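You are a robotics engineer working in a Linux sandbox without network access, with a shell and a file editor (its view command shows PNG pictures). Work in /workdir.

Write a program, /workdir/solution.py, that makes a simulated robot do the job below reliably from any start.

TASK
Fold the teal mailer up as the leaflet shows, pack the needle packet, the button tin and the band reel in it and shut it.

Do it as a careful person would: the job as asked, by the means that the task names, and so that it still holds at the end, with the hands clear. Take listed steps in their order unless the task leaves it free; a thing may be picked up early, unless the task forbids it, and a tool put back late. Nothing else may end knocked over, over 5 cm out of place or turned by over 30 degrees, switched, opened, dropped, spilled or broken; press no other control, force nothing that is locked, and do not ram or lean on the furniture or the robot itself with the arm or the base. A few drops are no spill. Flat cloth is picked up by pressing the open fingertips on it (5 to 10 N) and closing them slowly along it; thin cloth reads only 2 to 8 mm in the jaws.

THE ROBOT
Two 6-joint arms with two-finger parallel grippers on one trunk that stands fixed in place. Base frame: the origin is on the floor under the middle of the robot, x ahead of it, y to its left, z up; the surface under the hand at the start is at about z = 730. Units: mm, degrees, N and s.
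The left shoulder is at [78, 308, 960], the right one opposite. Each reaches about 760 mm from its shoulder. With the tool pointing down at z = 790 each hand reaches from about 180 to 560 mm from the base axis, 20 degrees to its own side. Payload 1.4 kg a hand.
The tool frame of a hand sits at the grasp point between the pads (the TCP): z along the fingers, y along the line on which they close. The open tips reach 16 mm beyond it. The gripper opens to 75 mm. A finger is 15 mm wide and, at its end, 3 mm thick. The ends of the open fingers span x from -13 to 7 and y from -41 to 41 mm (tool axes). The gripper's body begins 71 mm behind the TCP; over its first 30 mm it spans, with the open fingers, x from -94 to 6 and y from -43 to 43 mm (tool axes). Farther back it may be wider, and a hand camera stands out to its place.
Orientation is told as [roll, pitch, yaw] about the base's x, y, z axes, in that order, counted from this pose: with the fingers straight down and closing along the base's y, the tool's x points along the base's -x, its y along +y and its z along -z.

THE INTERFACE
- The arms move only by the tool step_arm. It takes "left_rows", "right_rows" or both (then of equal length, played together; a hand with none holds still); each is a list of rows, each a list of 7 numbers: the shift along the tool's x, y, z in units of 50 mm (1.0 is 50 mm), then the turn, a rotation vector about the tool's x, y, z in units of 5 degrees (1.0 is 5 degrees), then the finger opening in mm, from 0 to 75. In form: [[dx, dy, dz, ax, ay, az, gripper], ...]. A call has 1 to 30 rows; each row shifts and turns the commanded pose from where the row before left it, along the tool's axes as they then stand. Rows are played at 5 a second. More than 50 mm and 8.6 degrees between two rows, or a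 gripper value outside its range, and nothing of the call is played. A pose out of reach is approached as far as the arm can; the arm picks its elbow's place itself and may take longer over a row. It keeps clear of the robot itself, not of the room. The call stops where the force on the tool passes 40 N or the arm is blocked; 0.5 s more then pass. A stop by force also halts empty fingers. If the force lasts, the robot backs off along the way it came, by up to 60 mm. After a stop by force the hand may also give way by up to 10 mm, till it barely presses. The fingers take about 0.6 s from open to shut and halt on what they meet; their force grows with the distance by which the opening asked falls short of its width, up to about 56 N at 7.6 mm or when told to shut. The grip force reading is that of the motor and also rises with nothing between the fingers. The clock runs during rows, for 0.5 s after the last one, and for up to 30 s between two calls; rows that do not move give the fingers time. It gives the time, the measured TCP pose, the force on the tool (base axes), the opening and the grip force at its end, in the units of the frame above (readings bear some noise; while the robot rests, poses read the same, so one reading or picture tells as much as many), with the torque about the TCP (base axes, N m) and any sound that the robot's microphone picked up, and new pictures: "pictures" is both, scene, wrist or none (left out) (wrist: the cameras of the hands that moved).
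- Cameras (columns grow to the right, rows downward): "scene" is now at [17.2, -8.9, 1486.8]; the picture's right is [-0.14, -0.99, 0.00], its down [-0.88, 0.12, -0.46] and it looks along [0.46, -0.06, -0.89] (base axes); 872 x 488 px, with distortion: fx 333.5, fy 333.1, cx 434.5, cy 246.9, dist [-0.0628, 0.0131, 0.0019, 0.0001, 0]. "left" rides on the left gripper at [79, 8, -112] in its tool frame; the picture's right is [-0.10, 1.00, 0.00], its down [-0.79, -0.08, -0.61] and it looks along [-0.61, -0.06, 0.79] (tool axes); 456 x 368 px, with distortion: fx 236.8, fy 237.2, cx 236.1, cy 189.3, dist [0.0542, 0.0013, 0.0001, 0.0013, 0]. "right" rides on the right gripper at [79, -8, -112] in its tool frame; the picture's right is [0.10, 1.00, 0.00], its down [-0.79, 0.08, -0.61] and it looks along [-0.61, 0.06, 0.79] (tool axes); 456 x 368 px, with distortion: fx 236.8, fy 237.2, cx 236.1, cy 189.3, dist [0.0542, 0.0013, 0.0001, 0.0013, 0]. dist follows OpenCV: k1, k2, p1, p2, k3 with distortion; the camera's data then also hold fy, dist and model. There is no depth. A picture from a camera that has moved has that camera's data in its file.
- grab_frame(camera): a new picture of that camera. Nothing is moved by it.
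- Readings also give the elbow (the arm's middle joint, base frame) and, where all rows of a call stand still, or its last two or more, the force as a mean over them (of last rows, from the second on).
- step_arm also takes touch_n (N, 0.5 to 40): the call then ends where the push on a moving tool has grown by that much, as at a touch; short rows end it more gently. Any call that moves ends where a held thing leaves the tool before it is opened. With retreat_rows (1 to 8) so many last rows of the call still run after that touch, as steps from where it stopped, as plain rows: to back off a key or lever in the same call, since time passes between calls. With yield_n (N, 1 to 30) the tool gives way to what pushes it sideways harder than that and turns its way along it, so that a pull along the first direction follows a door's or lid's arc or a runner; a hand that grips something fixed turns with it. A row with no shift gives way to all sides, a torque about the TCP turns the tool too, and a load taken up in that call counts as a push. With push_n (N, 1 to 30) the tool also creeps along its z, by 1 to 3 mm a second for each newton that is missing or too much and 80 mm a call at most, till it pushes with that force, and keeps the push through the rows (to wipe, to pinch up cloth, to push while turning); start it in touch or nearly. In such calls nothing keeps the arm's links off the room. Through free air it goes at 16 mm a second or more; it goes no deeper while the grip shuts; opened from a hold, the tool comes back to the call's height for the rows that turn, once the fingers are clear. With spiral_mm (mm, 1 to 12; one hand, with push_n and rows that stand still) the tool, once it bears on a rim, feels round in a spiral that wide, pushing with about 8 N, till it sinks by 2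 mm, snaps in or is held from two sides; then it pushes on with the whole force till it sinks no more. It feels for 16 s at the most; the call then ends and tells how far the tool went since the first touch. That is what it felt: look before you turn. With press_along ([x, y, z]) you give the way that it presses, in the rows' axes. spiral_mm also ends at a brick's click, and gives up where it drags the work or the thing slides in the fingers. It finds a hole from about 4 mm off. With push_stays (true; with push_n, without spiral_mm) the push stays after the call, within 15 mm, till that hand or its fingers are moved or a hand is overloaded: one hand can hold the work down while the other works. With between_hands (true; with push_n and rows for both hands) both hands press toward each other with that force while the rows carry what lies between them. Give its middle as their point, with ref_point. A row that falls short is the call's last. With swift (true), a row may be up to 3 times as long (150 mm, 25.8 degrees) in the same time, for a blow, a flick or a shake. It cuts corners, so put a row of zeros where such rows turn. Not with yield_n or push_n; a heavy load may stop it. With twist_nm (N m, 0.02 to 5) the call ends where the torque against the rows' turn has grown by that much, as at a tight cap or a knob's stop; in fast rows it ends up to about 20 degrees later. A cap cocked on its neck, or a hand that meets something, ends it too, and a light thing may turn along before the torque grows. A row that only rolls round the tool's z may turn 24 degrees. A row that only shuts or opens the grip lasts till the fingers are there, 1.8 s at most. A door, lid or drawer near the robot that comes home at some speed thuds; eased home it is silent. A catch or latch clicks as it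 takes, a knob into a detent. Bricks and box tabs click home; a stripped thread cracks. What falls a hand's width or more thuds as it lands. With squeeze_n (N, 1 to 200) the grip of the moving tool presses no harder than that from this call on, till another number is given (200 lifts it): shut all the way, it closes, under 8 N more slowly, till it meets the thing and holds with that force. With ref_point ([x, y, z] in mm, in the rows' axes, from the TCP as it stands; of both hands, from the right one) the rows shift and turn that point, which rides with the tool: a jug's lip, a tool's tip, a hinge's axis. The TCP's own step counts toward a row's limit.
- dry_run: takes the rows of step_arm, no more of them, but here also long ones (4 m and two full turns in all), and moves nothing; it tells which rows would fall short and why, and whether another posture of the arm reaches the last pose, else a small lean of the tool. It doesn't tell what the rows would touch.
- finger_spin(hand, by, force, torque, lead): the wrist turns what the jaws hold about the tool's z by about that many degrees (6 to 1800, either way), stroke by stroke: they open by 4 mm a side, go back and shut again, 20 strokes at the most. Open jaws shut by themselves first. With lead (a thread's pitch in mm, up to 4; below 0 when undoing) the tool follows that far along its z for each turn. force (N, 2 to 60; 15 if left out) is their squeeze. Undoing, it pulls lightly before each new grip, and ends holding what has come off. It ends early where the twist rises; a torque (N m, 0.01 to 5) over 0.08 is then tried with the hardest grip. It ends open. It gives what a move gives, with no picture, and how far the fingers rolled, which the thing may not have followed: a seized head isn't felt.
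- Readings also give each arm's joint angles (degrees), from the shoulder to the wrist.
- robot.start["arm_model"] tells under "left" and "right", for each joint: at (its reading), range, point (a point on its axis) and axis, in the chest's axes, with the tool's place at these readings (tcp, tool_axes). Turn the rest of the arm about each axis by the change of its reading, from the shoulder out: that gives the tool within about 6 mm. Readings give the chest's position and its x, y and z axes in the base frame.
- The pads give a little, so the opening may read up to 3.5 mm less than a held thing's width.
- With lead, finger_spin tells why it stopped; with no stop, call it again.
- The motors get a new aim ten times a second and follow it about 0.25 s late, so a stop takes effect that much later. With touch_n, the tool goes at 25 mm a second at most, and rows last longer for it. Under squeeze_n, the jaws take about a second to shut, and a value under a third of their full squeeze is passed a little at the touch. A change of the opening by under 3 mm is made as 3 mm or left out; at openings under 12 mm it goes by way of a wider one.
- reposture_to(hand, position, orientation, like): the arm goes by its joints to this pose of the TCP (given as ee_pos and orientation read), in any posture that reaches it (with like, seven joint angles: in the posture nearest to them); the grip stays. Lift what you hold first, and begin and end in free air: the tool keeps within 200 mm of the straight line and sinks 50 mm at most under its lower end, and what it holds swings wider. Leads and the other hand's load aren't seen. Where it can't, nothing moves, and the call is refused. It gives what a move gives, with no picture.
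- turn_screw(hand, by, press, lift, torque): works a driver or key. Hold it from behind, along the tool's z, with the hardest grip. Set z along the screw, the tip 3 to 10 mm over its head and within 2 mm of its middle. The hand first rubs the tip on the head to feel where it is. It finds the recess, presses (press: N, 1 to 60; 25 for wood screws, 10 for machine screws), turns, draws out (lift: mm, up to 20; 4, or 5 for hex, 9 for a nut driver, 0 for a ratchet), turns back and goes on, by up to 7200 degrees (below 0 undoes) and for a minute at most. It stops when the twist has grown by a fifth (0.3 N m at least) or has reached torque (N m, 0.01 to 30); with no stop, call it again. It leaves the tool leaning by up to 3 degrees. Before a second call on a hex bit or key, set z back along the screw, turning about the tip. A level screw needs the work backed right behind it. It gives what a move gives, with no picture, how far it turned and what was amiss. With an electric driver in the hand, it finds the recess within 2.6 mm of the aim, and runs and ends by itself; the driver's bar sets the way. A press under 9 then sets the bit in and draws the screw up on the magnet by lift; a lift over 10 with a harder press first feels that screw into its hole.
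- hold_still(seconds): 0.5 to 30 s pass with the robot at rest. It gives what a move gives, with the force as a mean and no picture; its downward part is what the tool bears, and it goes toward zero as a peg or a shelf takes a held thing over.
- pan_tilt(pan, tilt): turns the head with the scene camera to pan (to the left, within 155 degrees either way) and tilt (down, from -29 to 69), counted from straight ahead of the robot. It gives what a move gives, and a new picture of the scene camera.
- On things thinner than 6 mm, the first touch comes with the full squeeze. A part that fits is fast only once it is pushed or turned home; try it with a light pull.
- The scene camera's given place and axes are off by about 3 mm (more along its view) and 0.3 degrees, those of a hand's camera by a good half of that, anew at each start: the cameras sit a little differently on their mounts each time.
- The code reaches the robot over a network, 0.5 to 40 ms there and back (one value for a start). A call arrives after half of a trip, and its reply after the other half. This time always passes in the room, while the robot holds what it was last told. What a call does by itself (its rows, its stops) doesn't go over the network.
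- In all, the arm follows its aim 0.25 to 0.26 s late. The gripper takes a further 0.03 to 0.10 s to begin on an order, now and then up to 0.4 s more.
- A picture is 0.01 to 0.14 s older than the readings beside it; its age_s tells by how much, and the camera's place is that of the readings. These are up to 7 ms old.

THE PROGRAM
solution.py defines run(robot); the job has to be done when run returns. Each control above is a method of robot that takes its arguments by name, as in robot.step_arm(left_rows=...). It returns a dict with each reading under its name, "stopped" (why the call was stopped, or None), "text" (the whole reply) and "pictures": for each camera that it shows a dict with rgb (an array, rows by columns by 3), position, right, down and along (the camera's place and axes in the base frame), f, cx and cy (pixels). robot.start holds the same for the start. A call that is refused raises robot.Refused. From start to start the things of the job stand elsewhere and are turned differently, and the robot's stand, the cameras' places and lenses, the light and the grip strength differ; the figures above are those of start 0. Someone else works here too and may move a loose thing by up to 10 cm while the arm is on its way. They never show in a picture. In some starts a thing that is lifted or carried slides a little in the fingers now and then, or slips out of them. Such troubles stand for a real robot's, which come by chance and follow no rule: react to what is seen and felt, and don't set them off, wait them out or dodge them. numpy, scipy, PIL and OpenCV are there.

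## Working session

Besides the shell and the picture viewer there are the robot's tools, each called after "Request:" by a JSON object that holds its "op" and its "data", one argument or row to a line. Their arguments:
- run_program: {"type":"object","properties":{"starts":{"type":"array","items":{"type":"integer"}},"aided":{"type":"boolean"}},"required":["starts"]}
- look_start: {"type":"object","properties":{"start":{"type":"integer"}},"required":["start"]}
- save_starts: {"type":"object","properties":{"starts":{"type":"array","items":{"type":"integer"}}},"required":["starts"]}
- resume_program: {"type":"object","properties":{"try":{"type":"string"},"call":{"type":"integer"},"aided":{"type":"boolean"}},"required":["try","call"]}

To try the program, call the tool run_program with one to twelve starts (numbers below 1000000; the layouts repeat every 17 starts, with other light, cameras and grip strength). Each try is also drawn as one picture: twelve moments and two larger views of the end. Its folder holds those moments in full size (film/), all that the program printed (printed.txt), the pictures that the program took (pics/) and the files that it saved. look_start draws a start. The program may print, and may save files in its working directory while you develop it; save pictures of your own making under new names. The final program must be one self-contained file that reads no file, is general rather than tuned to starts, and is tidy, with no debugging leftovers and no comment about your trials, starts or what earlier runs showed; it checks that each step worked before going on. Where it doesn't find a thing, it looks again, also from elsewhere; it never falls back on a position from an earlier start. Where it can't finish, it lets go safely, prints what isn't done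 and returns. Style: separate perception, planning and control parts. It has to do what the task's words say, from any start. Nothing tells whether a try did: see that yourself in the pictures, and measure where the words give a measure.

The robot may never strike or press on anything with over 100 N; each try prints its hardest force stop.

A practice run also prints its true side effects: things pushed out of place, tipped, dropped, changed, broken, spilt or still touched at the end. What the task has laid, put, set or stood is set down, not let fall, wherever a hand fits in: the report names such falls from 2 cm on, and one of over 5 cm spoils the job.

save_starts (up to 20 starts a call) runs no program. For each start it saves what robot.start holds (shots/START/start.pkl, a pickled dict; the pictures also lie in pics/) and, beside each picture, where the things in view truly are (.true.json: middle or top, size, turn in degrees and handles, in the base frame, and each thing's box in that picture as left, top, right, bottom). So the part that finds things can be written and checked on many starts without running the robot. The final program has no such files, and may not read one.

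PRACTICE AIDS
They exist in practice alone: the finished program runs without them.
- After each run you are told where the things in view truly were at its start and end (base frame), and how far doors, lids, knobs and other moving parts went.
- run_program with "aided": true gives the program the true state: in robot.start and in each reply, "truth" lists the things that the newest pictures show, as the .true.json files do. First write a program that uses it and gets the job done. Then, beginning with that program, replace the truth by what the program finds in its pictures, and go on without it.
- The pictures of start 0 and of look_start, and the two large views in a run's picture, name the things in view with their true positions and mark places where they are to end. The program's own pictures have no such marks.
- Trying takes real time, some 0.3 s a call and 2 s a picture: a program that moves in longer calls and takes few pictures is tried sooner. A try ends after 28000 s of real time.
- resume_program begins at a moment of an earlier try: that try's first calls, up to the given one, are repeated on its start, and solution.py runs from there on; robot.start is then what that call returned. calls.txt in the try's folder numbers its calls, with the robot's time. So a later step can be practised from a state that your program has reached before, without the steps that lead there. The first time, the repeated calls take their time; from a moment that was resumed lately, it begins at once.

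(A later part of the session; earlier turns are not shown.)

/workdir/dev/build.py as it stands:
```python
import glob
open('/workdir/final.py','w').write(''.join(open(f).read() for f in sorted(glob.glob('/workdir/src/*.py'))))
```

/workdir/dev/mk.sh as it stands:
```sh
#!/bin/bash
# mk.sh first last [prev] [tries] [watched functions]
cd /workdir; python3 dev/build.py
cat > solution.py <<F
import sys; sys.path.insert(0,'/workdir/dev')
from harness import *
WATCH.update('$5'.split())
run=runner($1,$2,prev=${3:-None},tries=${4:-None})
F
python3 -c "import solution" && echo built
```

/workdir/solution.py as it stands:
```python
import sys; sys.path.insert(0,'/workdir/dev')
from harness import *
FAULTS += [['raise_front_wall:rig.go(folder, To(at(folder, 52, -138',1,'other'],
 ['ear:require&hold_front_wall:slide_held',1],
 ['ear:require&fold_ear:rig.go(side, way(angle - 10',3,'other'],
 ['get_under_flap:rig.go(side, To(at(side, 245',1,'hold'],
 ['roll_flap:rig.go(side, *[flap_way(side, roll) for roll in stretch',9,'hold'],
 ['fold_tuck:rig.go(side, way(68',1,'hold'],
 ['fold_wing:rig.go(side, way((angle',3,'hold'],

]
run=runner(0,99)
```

```bash
cd /workdir && cat src/b_perception.py src/b_things.py src/b_zcal.py
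```

```text
# --------------------------------------------------------------------------- perception

FINGER_HULL = [(9, -2, 18), (9, 5, 18), (-7, -2, 18), (-7, 5, 18), (9, -2, -68), (12, 26, -62), (9, 22, -85),
               (-85, -2, -62), (-85, 26, -62)]
PALM_HULL = [(x, y, z) for x, z in ((10, -65), (-98, -65), (25, -100)) for y in (-48, 48)]
PLATFORM_HULL = [(x, y, PLATFORM_TOP) for x in (0, PLATFORM_EDGE + 4) for y in (-350, 350)]


class View:
    """An undistorted picture with its camera, and a map of how teal each pixel is."""

    def __init__(self, picture, position, axes):
        self.K = np.array([[picture["f"], 0, picture["cx"]], [0, picture.get("fy", picture["f"]), picture["cy"]],
                           [0, 0, 1.0]])
        self.position, self.axes = position, axes
        rgb = np.asarray(picture["rgb"], np.float32)
        self.size = rgb.shape[1], rgb.shape[0]
        maps = cv2.initUndistortRectifyMap(self.K, np.array(picture.get("dist", [0] * 5), float), None, self.K,
                                           self.size, cv2.CV_32FC1)
        self.rgb = cv2.remap(rgb, *maps, cv2.INTER_CUBIC).clip(0, 255)
        self.clear = cv2.erode(cv2.remap(np.ones(rgb.shape[:2], np.uint8), *maps, cv2.INTER_NEAREST),
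                               np.ones((5, 5), np.uint8), borderValue=0)
        smooth = cv2.GaussianBlur(self.rgb, (0, 0), 0.5)
        cyan = (smooth[..., 1] + smooth[..., 2]) / 2
        chroma = cyan - smooth[..., 0]
        purity = ((chroma / (cyan + smooth[..., 0] + 10) - 0.06) / 0.3).clip(0, 1)
        nearby = cv2.dilate(chroma * (purity > 0.7), np.ones((5, 5), np.uint8))
        self.teal = np.maximum(purity ** 2, np.where(nearby > 15, chroma / np.maximum(nearby, 15), 0).clip(0, 1))

    def in_camera(self, points):
        return (np.asarray(points, float) - self.position) @ self.axes

    def pixels(self, in_camera):
        image = in_camera @ self.K.T
        return image[..., :2] / np.maximum(image[..., 2:], 1e-3)

    def project(self, points):
        return self.pixels(self.in_camera(points))

    def on_plane(self, pixel, height):
        ray = self.axes @ np.linalg.solve(self.K, [*pixel, 1.0])
        return self.position + ray * (height - self.position[2]) / ray[2]

    def hide(self, centres, radii):
        """Mark what lies behind these spheres as unseen."""
        centres = self.in_camera(centres)
        for centre, pixel, radius in zip(centres, self.pixels(centres), radii):
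            if centre[2] > radius + 10 and np.abs(pixel).max() < 3000:
                size = self.K[0, 0] * radius * norm(centre) / centre[2] ** 2
                cv2.circle(self.clear, tuple(int(round(c)) for c in pixel), int(size + 1), 0, -1)

    def hide_gripper(self, p, R, opening):
        """Mark what lies behind the fingers and the palm of a gripper with this TCP pose as unseen."""
        fingers = [[(x, f * (opening / 2 + y), z) for x, y, z in FINGER_HULL] for f in (-1, 1)]
        for hull in (*fingers, PALM_HULL):
            self.hide_hull(np.array(hull) @ R.T + p)

    def hide_hull(self, corners):
        corners = self.in_camera(corners)
        if corners[:, 2].min() > 5:
            cv2.fillConvexPoly(self.clear, cv2.convexHull(self.pixels(corners).clip(-3000, 3000).astype(np.int32)), 0)

    def from_above(self, image, height, grid):
        """The image laid out on a level plane; rows run along the base's x, columns along its y."""
        pixels = self.project(np.dstack([*grid, np.full_like(grid[0], height)])).astype(np.float32)
        return cv2.remap(image.astype(np.float32), pixels[..., 0], pixels[..., 1], cv2.INTER_LINEAR)


def told_pose(picture):
    """The camera's place and axes as the robot tells them."""
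    u, _, vt = np.linalg.svd(np.array([picture["right"], picture["down"], picture["along"]], float).T)
    return np.array(picture["position"], float), u @ vt


def _outline_pieces(length=6.0):
    """Short pieces of all panel outlines: panel number, both ends, and whether the card is cut there."""
    creases = {name: [PANELS[name][1:3]] * (PANELS[name][0] is not None)
               + [child[1:3] for child in PANELS.values() if child[0] == name] for name in PANELS}
    pieces = []
    for number, (name, (_, _, _, outline)) in enumerate(PANELS.items()):
        outline = np.array(outline, float)
        for a, b in zip(outline, np.roll(outline, -1, 0)):
            ends = np.linspace(a, b, max(1, round(norm(b - a) / length)) + 1)
            cut = not any(abs((a - p) @ d) + abs((b - p) @ d) < 0.1 for p, d in creases[name])
            pieces += [(number, *p, 0, *q, 0, cut) for p, q in zip(ends, ends[1:])
                       if not (name == "front" and cut and abs(p[0] + q[0]) / 2 < THUMB_NOTCH)]
    pieces = np.array(pieces, float)
    return pieces[:, 0].astype(int), pieces[:, 1:4], pieces[:, 4:7], pieces[:, 7] > 0


PIECE_PANEL, PIECE_START, PIECE_END, PIECE_CUT = _outline_pieces()
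PANEL_NAMES = list(PANELS)
OUTLINES = [np.c_[np.array(panel[3], float), np.zeros(len(panel[3]))] for panel in PANELS.values()]


def panels_in_camera(view, mailer):
    """Axes and origins of all panels in the camera's frame."""
    frames = list(panel_frames(mailer.folds).values())
    return (view.axes.T @ mailer.axes @ np.array([R for R, _ in frames]),
            view.in_camera(mailer.world([t for _, t in frames])))


def place_pieces(frames, flat):
    return np.einsum("nij,nj->ni", frames[0][PIECE_PANEL], flat) + frames[1][PIECE_PANEL]


def unhidden(frames, points):
    """Which of the pieces' points (camera frame) no other panel covers."""
    seen = points[:, 2] > 30
    for number, (R, t, outline) in enumerate(zip(*frames, OUTLINES)):
        share = (t @ R[:, 2]) / (points @ R[:, 2] + 1e-9)
        hit = (points * share[:, None] - t) @ R[:, :2]
        edges = np.roll(outline, -1, 0) - outline
        sides = hit @ np.array([-edges[:, 1], edges[:, 0]]) - (outline[:, 1] * edges[:, 0] - outline[:, 0] * edges[:, 1])
        inside = (sides > 0).all(1) | (sides < 0).all(1)
        seen &= ~(inside & (share > 0) & ((1 - share) * points[:, 2] > 2.5) & (PIECE_PANEL != number))
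    return seen


def clip_near(polygon, near=25.0):
    kept = []
    for a, b in zip(polygon, np.roll(polygon, -1, 0)):
        if a[2] > near:
            kept.append(a)
        if (a[2] > near) != (b[2] > near):
            kept.append(a + (b - a) * (near - a[2]) / (b[2] - a[2]))
    return np.array(kept)


def draw_mailer(view, mailer, zoom=3):
    """The teal map the mailer would give, each piece's lift to its near face, and which pieces show."""
    frames = panels_in_camera(view, mailer)
    facing = -HALF_CARD * np.sign(np.einsum("ni,ni->n", frames[0][:, :, 2], frames[1]))
    canvas = np.zeros((view.size[1] * zoom, view.size[0] * zoom), np.uint8)

    def fill(polygon, value):
        corners = ((view.pixels(polygon) + 0.5) * zoom - 0.5).clip(-20000, 20000)
        cv2.fillConvexPoly(canvas, (corners * 16).round().astype(np.int32), value, shift=4)

    for R, t, outline, lift in zip(*frames, OUTLINES, facing):
        for face in (lift, 0.0):
            polygon = clip_near((outline + Z * face) @ R.T + t)
            if len(polygon) > 2:
                fill(polygon, 255)
    lift = facing[PIECE_PANEL, None] * Z
    middle = (PIECE_START + PIECE_END) / 2
    seen = unhidden(frames, place_pieces(frames, middle + lift))
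    quads = np.stack([place_pieces(frames, flat) for flat in
                      (PIECE_START + lift, PIECE_END + lift, PIECE_END - lift, PIECE_START - lift)], 1)
    outward = np.cross(PIECE_END - PIECE_START, Z)
    outward *= np.sign(np.einsum("ni,ni->n", outward, middle - np.array([o.mean(0) for o in OUTLINES])[PIECE_PANEL]))[:, None]
    toward = np.einsum("ni,ni->n", place_pieces(frames, middle + outward) - quads.mean(1), quads.mean(1)) < 0
    for quad in quads[seen & PIECE_CUT & toward]:
        fill(quad, 0)
    return cv2.resize(canvas, view.size, interpolation=cv2.INTER_AREA).astype(np.float32) / 255, lift, seen


class Edges:
    """The mailer's visible edges, each sought in the picture along its normal within `reach` pixels."""

    def __init__(self, view, mailer, reach):
        self.view = view
        self.drawn, lift, seen = draw_mailer(view, mailer)
        self.flat = (PIECE_START + PIECE_END) / 2 + lift
        frames = panels_in_camera(view, mailer)
        pixel = view.pixels(place_pieces(frames, self.flat))
        along = view.pixels(place_pieces(frames, PIECE_END + lift)) - pixel
        length = np.linalg.norm(along, axis=1, keepdims=True) + 1e-9
        self.normal = along[:, ::-1] * [1, -1] / length
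        step = max(0.5, reach / 10)
        half, shifts = 6, int(round(reach / step))

        def profiles(image, count, blur=0.0):
            image = cv2.GaussianBlur(image, (0, 0), blur) if blur else image
            spots = pixel[:, None] + np.arange(-count, count + 1)[:, None] * step * self.normal[:, None]
            spots = spots.clip(-9999, 9999).astype(np.float32)
            return cv2.remap(image, spots[..., 0], spots[..., 1], cv2.INTER_LINEAR)

        expected = profiles(self.drawn, half, np.hypot(0.7, step * 0.7))
        expected -= expected.mean(1, keepdims=True)
        power = (expected ** 2).sum(1)
        windows = np.lib.stride_tricks.sliding_window_view
        found = windows(profiles(view.teal, half + shifts, step * 0.7), 2 * half + 1, 1)
        found = found - found.mean(2, keepdims=True)
        product = np.einsum("nsk,nk->ns", found, expected)
        match = product / np.sqrt((power[:, None] + 1e-6) * ((found ** 2).sum(2) + 0.08 * power[:, None] + 0.01))
        clear = windows(profiles(view.clear.astype(np.float32), half + shifts), 2 * half + 1, 1)[..., 2:-2].min(2) > 0.5
        best = (np.where(clear, match, -1) - 0.08 * np.linspace(-1, 1, 2 * shifts + 1) ** 2).argmax(1)
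        inner = best.clip(1, 2 * shifts - 1)
        before, peak, after = (match[np.arange(len(best)), inner + k] for k in (-1, 0, 1))
        self.shift = (inner - shifts + (0.5 * (after - before) / np.maximum(2 * peak - before - after, 1e-3))
                      .clip(-1, 1)) * step
        self.target, self.length = pixel + self.shift[:, None] * self.normal, 2 * length[:, 0]
        self.expected = seen & (power > 0.06) & clear[:, shifts] & (length[:, 0] > 0.4)
        self.found = self.expected & (peak > 0.7) & (best == inner)
        self.weight = np.sqrt((power * length[:, 0]).clip(0, 1))[self.found]

    def share(self):
        """The pixels of edge that each piece stands for; pieces that fall on one another share theirs."""
        target, length, share = self.target[self.expected], self.length[self.expected], np.zeros(len(self.length))
        width = np.maximum(length, 2.0)[:, None]
        crowd = np.exp(-0.5 * ((target[:, None] - target) ** 2).sum(2) / width ** 2) @ length / (2.5 * width[:, 0])
        share[self.expected] = length / np.maximum(crowd, 1)
        return share

    def misses(self, mailer):
        """How many pixels each edge that was found lies from where this mailer would have it."""
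        pixel = self.view.pixels(place_pieces(panels_in_camera(self.view, mailer), self.flat))
        return ((pixel - self.target) * self.normal).sum(1)[self.found]


def agreement(views, mailer, names=PANEL_NAMES):
    """How many edge pieces of these panels should show, and the share of them that is in its place."""
    chosen = np.isin(PIECE_PANEL, [PANEL_NAMES.index(name) for name in names])
    expected = in_place = 0
    for edges in (Edges(view, mailer, 2.5) for view in views):
        expected += (chosen & edges.expected).sum()
        in_place += (chosen & edges.found & (np.abs(edges.shift) < 1.3)).sum()
    return int(expected), in_place / max(1, expected)


def fit_mailer(views, mailer, spread, reaches=(8, 4, 2.5, 2.5)):
    """Refine the values named in `spread` (name: prior deviation); gives the mailer and the information."""
    names, sigma = list(spread), np.array(list(spread.values()), float)
    prior = np.array([mailer[name] for name in names])
    values, information = prior.copy(), np.diag(sigma ** -2)

    def with_values(v):
        return mailer.but(dict(zip(names, v)))

    for reach in reaches:
        edges = [Edges(view, with_values(values), reach) for view in views]
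        sureness = np.concatenate([e.weight for e in edges])
        if len(sureness) < 8:
            break
        nudged = [with_values(values + d) for d in np.vstack([np.zeros(len(names)), 0.1 * np.eye(len(names))])]
        misses, *others = [np.concatenate([e.misses(m) for e in edges]) for m in nudged]
        slope = (np.array(others) - misses).T / 0.1
        step = np.zeros(len(names))
        for scale in reach * np.array([1.0, 0.5, 0.3, 0.2, 0.2]):
            weight = (sureness / (1 + ((misses + slope @ step) / scale) ** 2) / max(0.5, reach / 5)) ** 2
            information = slope.T @ (slope * weight[:, None]) + np.diag(sigma ** -2)
            step = -np.linalg.solve(information, slope.T @ (weight * misses) + (values - prior) / sigma ** 2)
        values = values + step
    return with_values(values), information


def table_grid(cell):
    return np.meshgrid(np.arange(60.0, 900, cell), np.arange(-640.0, 640, cell), indexing="ij")


def search_mailer(view, mailer, turns, distance, cell=5.0):
    """The pose, within a distance and these turns of the given one, whose outline fits the teal best."""
    grid = table_grid(cell)
    seen = view.from_above((2 * view.teal - 1) * view.clear, TABLE, grid)
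    reach = int(distance / cell)
    seen = cv2.copyMakeBorder(seen, reach, reach, reach, reach, cv2.BORDER_CONSTANT, value=0)
    best = (-np.inf, mailer)
    for turn in turns:
        turned = mailer.but(yaw=mailer.yaw + turn)
        drawn = view.from_above(draw_mailer(view, turned, 1)[0], TABLE, grid)
        _, score, _, (column, row) = cv2.minMaxLoc(cv2.matchTemplate(seen, drawn, cv2.TM_CCORR))
        if score > best[0]:
            best = (score, turned.but(x=mailer["x"] + (row - reach) * cell, y=mailer["y"] + (column - reach) * cell))
    return best[1]


def likeness(views, mailer):
    """How well a mailer explains the views: edges found, less edges missed and teal out of place."""
    total = 0.0
    for view in views:
        edges = Edges(view, mailer, 3.0)
        near = edges.found * (1 - 0.1 * edges.shift ** 2)
        total += (2 * near - edges.expected) @ edges.share() - 0.5 * (view.clear * (edges.drawn - view.teal) ** 2).sum()
    return total


def locate_mailer(views, mailer, creases, scans):
    """The mailer's pose and these creases' angles.

    Each scan is a list of changes to the angles; the likeliest change of each is where the fit begins.
    """
    pose = {"x": 8, "y": 8, "yaw": 4}
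    spread = {**pose, **dict.fromkeys([*creases, *(name for scan in scans for name in scan[0])], 4)}

    def fitted(guess):
        guess = fit_mailer(views, guess, pose, (6, 3))[0]
        for scan in scans:
            guess = max((guess.but(change) for change in scan), key=lambda m: likeness(views, m))
        return fit_mailer(views, guess, spread, (4, 2.5, 2.5))[0]

    best = fitted(mailer)
    if agreement(views, best)[1] < 0.6:
        moved = fitted(search_mailer(views[0], mailer, range(-32, 33, 4), 130))
        best = max(best, moved, key=lambda m: likeness(views, m))
    return best


def angles(name, low, high):
    """A scan of one crease."""
    return [{name: angle} for angle in np.arange(low, high + 1, 3.5)]


def wall_angles(wall):
    """A scan of the front or back wall; folding it right over bends both its ears outward."""
    return [{wall: angle, part(LEFT, wall + " ear"): ear, part(RIGHT, wall + " ear"): ear}
            for angle in np.arange(0, 106, 3.5) for ear in ((0, -15, -30) if angle > 70 else (0,))]


def flap_folds(side, outer, top, inner):
    return {part(side, "outer"): outer, part(side, "top"): top, part(side, "inner"): inner}


LATCHED = (90, 81, 98)


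def flap_angles(side):
    """A scan of a side flap: flat, raised, rolled and sprung back, or latched."""
    states = [(outer, 0, 0) for outer in range(0, 66, 4)]
    states += itertools.product((42, 50, 58, 66, 78, 90), (15, 35, 55, 75), (10, 40, 62, 80))
    return [flap_folds(side, *state) for state in states + [LATCHED]]


def lid_angles(low, high):
    """A scan of the lid: with the tuck flap free, or with its end on the inside of the front wall."""
    lids = np.arange(low, high + 1, 3.5)
    inside = [(lid, 180 - lid - np.degrees(np.arcsin((105 - 104.5 * np.sin(np.radians(lid))) / 55.5)))
              for lid in lids[lids > 62]]
    return [{"lid": lid, "tuck": tuck} for lid, tuck in (*itertools.product(lids[lids < 80], (56, 66, 76)), *inside)]


THING_HEIGHT = 16.0
DISC_RADIUS, LABEL_RADIUS = 25.5, 22.5
PACKET_HALF = np.array([37.5, 18.0])


class Thing(collections.namedtuple("Thing", "kind place yaw")):
    """The packet or one of the two discs (tin, reel): the middle of its foot, and the packet's long axis."""

    @property
    def radius(self):
        return norm(PACKET_HALF) if self.kind == "packet" else DISC_RADIUS

    @property
    def width(self):
        return 2 * (PACKET_HALF[1] if self.kind == "packet" else DISC_RADIUS)


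def grid_around(centre, reach, cell):
    return np.meshgrid(*[c + np.arange(-reach, reach + cell, cell) for c in centre[:2]], indexing="ij")


def outline_score(image, clear, cell, points, normals, step):
    """For each grid cell, how much of an outline centred there has a drop of `step` in the image across it."""
    def shifted(layer, by):
        return cv2.warpAffine(layer, np.float32([[1, 0, -by[1] / cell], [0, 1, -by[0] / cell]]), layer.shape[::-1])

    total = np.zeros_like(image)
    for point, normal in zip(points, normals):
        drop = shifted(image, point - 2.5 * normal) - shifted(image, point + 2.5 * normal)
        total += np.tanh(drop / step) * (shifted(clear, point + 2.5 * normal) > 0.9)
    return total / len(points)


def peak_middle(score, grid, cell):
    """The best score, and the middle of its peak."""
    row, column = np.unravel_index(score.argmax(), score.shape)
    near = np.hypot(grid[0] - grid[0][row, column], grid[1] - grid[1][row, column]) < 4 + cell
    weight = np.maximum(score - score.max() + 0.1, 0) * near
    return float(score.max()), np.array([(axis * weight).sum() / weight.sum() for axis in grid])


def colours_from_above(view, grid):
    """On the plane of the things' tops: log colours relative to the table's, what is in sight, and what of it is not teal."""
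    rgb, clear, teal = (view.from_above(image, TABLE + THING_HEIGHT, grid) for image in (view.rgb, view.clear, view.teal))
    height = view.position[2] - TABLE
    clear *= (grid[0] - view.position[0]) ** 2 + (grid[1] - view.position[1]) ** 2 + height ** 2 < 6.5 * view.K[0, 0] * height
    rgb, bare = np.log(rgb + 10), (clear > 0.9) & (teal < 0.2)
    if bare.any():
        rgb -= np.median(rgb[bare & (rgb[..., 1] >= np.median(rgb[bare, 1]))], 0)
    return rgb, clear, bare.astype(np.float32)


def find_discs(view, grid):
    """Round tops of the discs' size that bear a printed label, the clearest first.

    In good light a top is brighter than the table; in the shade its label is still more yellow.
    """
    cell = grid[0][1, 0] - grid[0][0, 0]
    rgb, clear, bare = colours_from_above(view, grid)
    normals = np.array([rot(Z * angle)[:2, 0] for angle in range(0, 360, 12)])
    score = np.maximum(outline_score(rgb[..., :2].mean(2), clear, cell, DISC_RADIUS * normals, normals, 0.08),
                       outline_score(rgb[..., 0] - rgb[..., 2], bare, cell, LABEL_RADIUS * normals, normals, 0.04) - 0.05)
    discs = []
    while score.max() > 0.7:
        _, place = peak_middle(score, grid, cell)
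        distance = np.hypot(grid[0] - place[0], grid[1] - place[1])
        red, green, blue = rgb[(distance < LABEL_RADIUS - 2) & (clear > 0.9)].T
        is_disc = (len(red) > 20 and np.percentile(red - green, 5) > -0.1 and np.median(red - green) < 0.1
                   and np.percentile(red - blue, 85) < 0.3 and np.percentile(green, 20) > -0.9
                   and np.ptp(np.percentile(green, [8, 75])) > 0.05 and np.ptp(np.percentile(red - green, [20, 92])) > 0.018)
        if is_disc:
            discs.append(Thing("disc", np.r_[place, TABLE], 0.0))
        score[distance < (1.7 * DISC_RADIUS if is_disc else 12)] = 0
    return discs


def find_packet(view, grid):
    """The yellow box with its white label, or None."""
    cell = grid[0][1, 0] - grid[0][0, 0]
    rgb, clear, _ = colours_from_above(view, grid)
    yellow = (np.minimum(rgb[..., 0], rgb[..., 1] + 0.2) - rgb[..., 2]).clip(-0.15, 0.45) * (clear > 0.9)
    patches = cv2.dilate((yellow > 0.25).astype(np.uint8), np.ones((3, 3), np.uint8))
    count, _, stats, middles = cv2.connectedComponentsWithStats(patches)
    best = (0.66, None)
    for label in [n for n in range(1, count) if 400 < stats[n, cv2.CC_STAT_AREA] * cell ** 2 < 9000]:
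        column, row = middles[label].round().astype(int)
        half = int(85 / cell)
        window = np.s_[max(0, row - half):row + half, max(0, column - half):column + half]
        local = [axis[window] for axis in grid]
        top = np.array([grid[0][row, column], grid[1][row, column], TABLE + THING_HEIGHT])
        foot = view.on_plane(view.project(top - Z * THING_HEIGHT), top[2])[:2] - top[:2]

        def fit(yaw):
            points, normals = packet_outline(yaw, foot)
            return (*peak_middle(outline_score(yellow[window], clear[window], cell, points, normals, 0.18), local, cell), yaw)

        yaw = max(map(fit, range(0, 180, 8)), key=lambda f: f[0])[2]
        fits = [fit(yaw + turn) for turn in np.arange(-8, 8.1, 2)]
        score, place, _ = max(fits, key=lambda f: f[0])
        middle = np.hypot(grid[0] - place[0], grid[1] - place[1]) < 11
        if score > best[0] and np.median(yellow[middle]) < 0.25 and np.median(rgb[middle, 0] - rgb[middle, 1]) > -0.1:
            yaw = np.average([f[2] for f in fits], weights=[max(0.0, f[0] - score + 0.06) for f in fits])
            best = (score, Thing("packet", np.r_[place, TABLE], yaw))
    return best[1]


def packet_outline(yaw, foot):
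    """Points and normals of the packet's outline on the plane of its top, where its foot is seen shifted."""
    points, normals = [], []
    for quarter in range(4):
        normal, along = rot(Z * (yaw + 90 * quarter))[:2, :2].T
        depth, length = PACKET_HALF[::(-1) ** quarter]
        for u in np.linspace(4 - length, length - 4, int(length / 4.5)):
            points.append(normal * depth + along * u + foot * (foot @ normal > 0))
            normals.append(normal)
    return np.array(points), np.array(normals)


def leaflet_foot(view, blank):
    """How far ahead the leaflet stands: a little short of the nearest teal that is not the blank's."""
    grid = table_grid(4.0)
    own = cv2.dilate(view.from_above(draw_mailer(view, blank, 1)[0], TABLE, grid), np.ones((9, 9), np.uint8))
    other = (view.from_above(view.teal * view.clear, TABLE, grid) > 0.6) & (own < 0.1) & (np.abs(grid[1]) < 350)
    other = cv2.erode(other.astype(np.uint8), np.ones((5, 5), np.uint8)) * (grid[0] > 520)
    return grid[0][other > 0].min(initial=900.0) - 25


class ArmErrors:
    """How an arm truly stands at given joint angles.

    The values are six joint offsets, a shift and a tilt of the whole arm, and a shift and a turn
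    of its camera's seat.  The shift counts from the TCP's place in the usual posture.
    """

    MEAN = np.array([0, 0, 0.2, -0.5, -0.6, 0, 0, 0, 0, 0, -1, 0, 0, 0, 0, 0, -0.15, 0])
    SPREAD = np.array([0.8, 0.4, 0.4, 2.5, 2, 2.2, 3.5, 3, 2, 0.3, 0.35, 0.2, 2, 1.5, 1.5, 0.2, 0.2, 0.15])
    SAG = np.array([0, 0.06, 0.07, 0.38, 1.0, 0])
    USUAL = np.array([0.0, 25, 80, 72, 90, 0])

    def __init__(self, chain, values=MEAN):
        self.chain, self.offset, self.seat = chain, values[:6], values[12:]
        self.tilt, self.shift = rot(values[9:12]), np.zeros(3)
        self.shift = chain.pose(self.USUAL)[0] + values[6:9] - self.tool_pose(self.USUAL)[0]

    def bend(self, q):
        return self.offset + self.SAG * self.chain.gravity(q)

    def tool_pose(self, q):
        p, R = self.chain.pose(q + self.bend(q))
        return self.tilt @ p + self.shift, self.tilt @ R

    def spheres(self, q, opening):
        centres, radii = self.chain.spheres(q + self.bend(q), opening)
        return centres @ self.tilt.T + self.shift, radii

    def joints_for(self, p, R, seed=None):
        """The joint angles at which the TCP truly has this pose, and the error left."""
        q, error = self.chain.solve(self.tilt.T @ (p - self.shift), self.tilt.T @ R,
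                                    None if seed is None else seed + self.offset)
        return q - self.bend(q - self.offset), error


Shot = collections.namedtuple("Shot", "camera joints seat")
Shot.__doc__ = "How a picture was taken: `seat` is the camera's told place and axes, for a hand's in tool axes."


class Calibration:
    """The errors of both arms and of the head camera, found from pictures of the flat blank."""

    MEAN = np.r_[ArmErrors.MEAN, ArmErrors.MEAN, np.zeros(6)]
    SPREAD = np.r_[ArmErrors.SPREAD, ArmErrors.SPREAD, 3, 3, 7, 0.3, 0.3, 0.3]
    MODEL_NOISE = np.diag([0.3, 0.3, 0.3, 0.06, 0.06, 0.06]) ** 2

    def __init__(self, chains, values=MEAN):
        self.chains, self.values = chains, values
        self.arms = {LEFT: ArmErrors(chains[LEFT], values[:18]), RIGHT: ArmErrors(chains[RIGHT], values[18:36])}

    def camera_pose(self, shot):
        if shot.camera == HEAD:
            seat = self.values[36:]
            return shot.seat[0] + shot.seat[1] @ seat[:3], shot.seat[1] @ rot(seat[3:])
        (p, R), seat = self.arms[shot.camera].tool_pose(shot.joints), self.arms[shot.camera].seat
        return p + R @ (shot.seat[0] + seat[:3]), R @ rot(seat[3:]) @ shot.seat[1]

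    def refined(self, sightings, blanks):
        """The calibration and the blank's poses that fit best.

        A sighting is (number of the blank's pose, view, the blank as it appears there, information).
        """
        weights = [np.linalg.cholesky(np.linalg.inv(4 * np.linalg.inv(sighting[3]) + self.MODEL_NOISE)).T
                   for sighting in sightings]

        def unpack(x):
            moves = x[len(self.MEAN):].reshape(-1, 3)
            return (Calibration(self.chains, self.MEAN + self.SPREAD * x[:len(self.MEAN)]),
                    [b.but(x=b["x"] + dx, y=b["y"] + dy, yaw=b.yaw + turn) for b, (dx, dy, turn) in zip(blanks, moves)])

        def misfit(x):
            calibration, poses = unpack(x)
            misses = [x[:len(self.MEAN)], x[len(self.MEAN):] / 100]
            for (number, view, apparent, _), weight in zip(sightings, weights):
                position, axes = calibration.camera_pose(view.shot)
                turn = view.axes @ axes.T
                shift = view.position + turn @ (poses[number].origin - position) - apparent.origin
                tilt = rot(-Z * apparent.yaw) @ rot_vector(turn @ poses[number].axes @ apparent.axes.T)
                miss = weight @ np.r_[shift, tilt]
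                misses.append(miss / (1 + miss @ miss / 16) ** 0.25)
            return np.concatenate(misses)

        start = np.r_[(self.values - self.MEAN) / self.SPREAD, np.zeros(3 * len(blanks))]
        return unpack(least_squares(misfit, start, max_nfev=8).x)


def sight_blank(view, blank):
    """Where the flat blank appears in this view and how sharply that is known, or None."""
    spread = {"x": 30, "y": 30, "z": 30, "roll": 6, "pitch": 6, "yaw": 6}
    fits = [fit_mailer([view], guess, spread, (16, 8, 4, 2.5, 2.5, 2.5))
            for guess in (blank, search_mailer(view, blank, range(-6, 7, 3), 60))]
    apparent, information = max(fits, key=lambda fit: agreement([view], fit[0])[1])
    count, share = agreement([view], apparent)
    return (apparent, information) if count > 80 and share > 0.7 else None
```

```bash
cd /workdir && dev/mk.sh 0 99 && cat solution.py
```

```text
built
import sys; sys.path.insert(0,'/workdir/dev')
from harness import *
WATCH.update(''.split())
run=runner(0,99,prev=None,tries=None)
```

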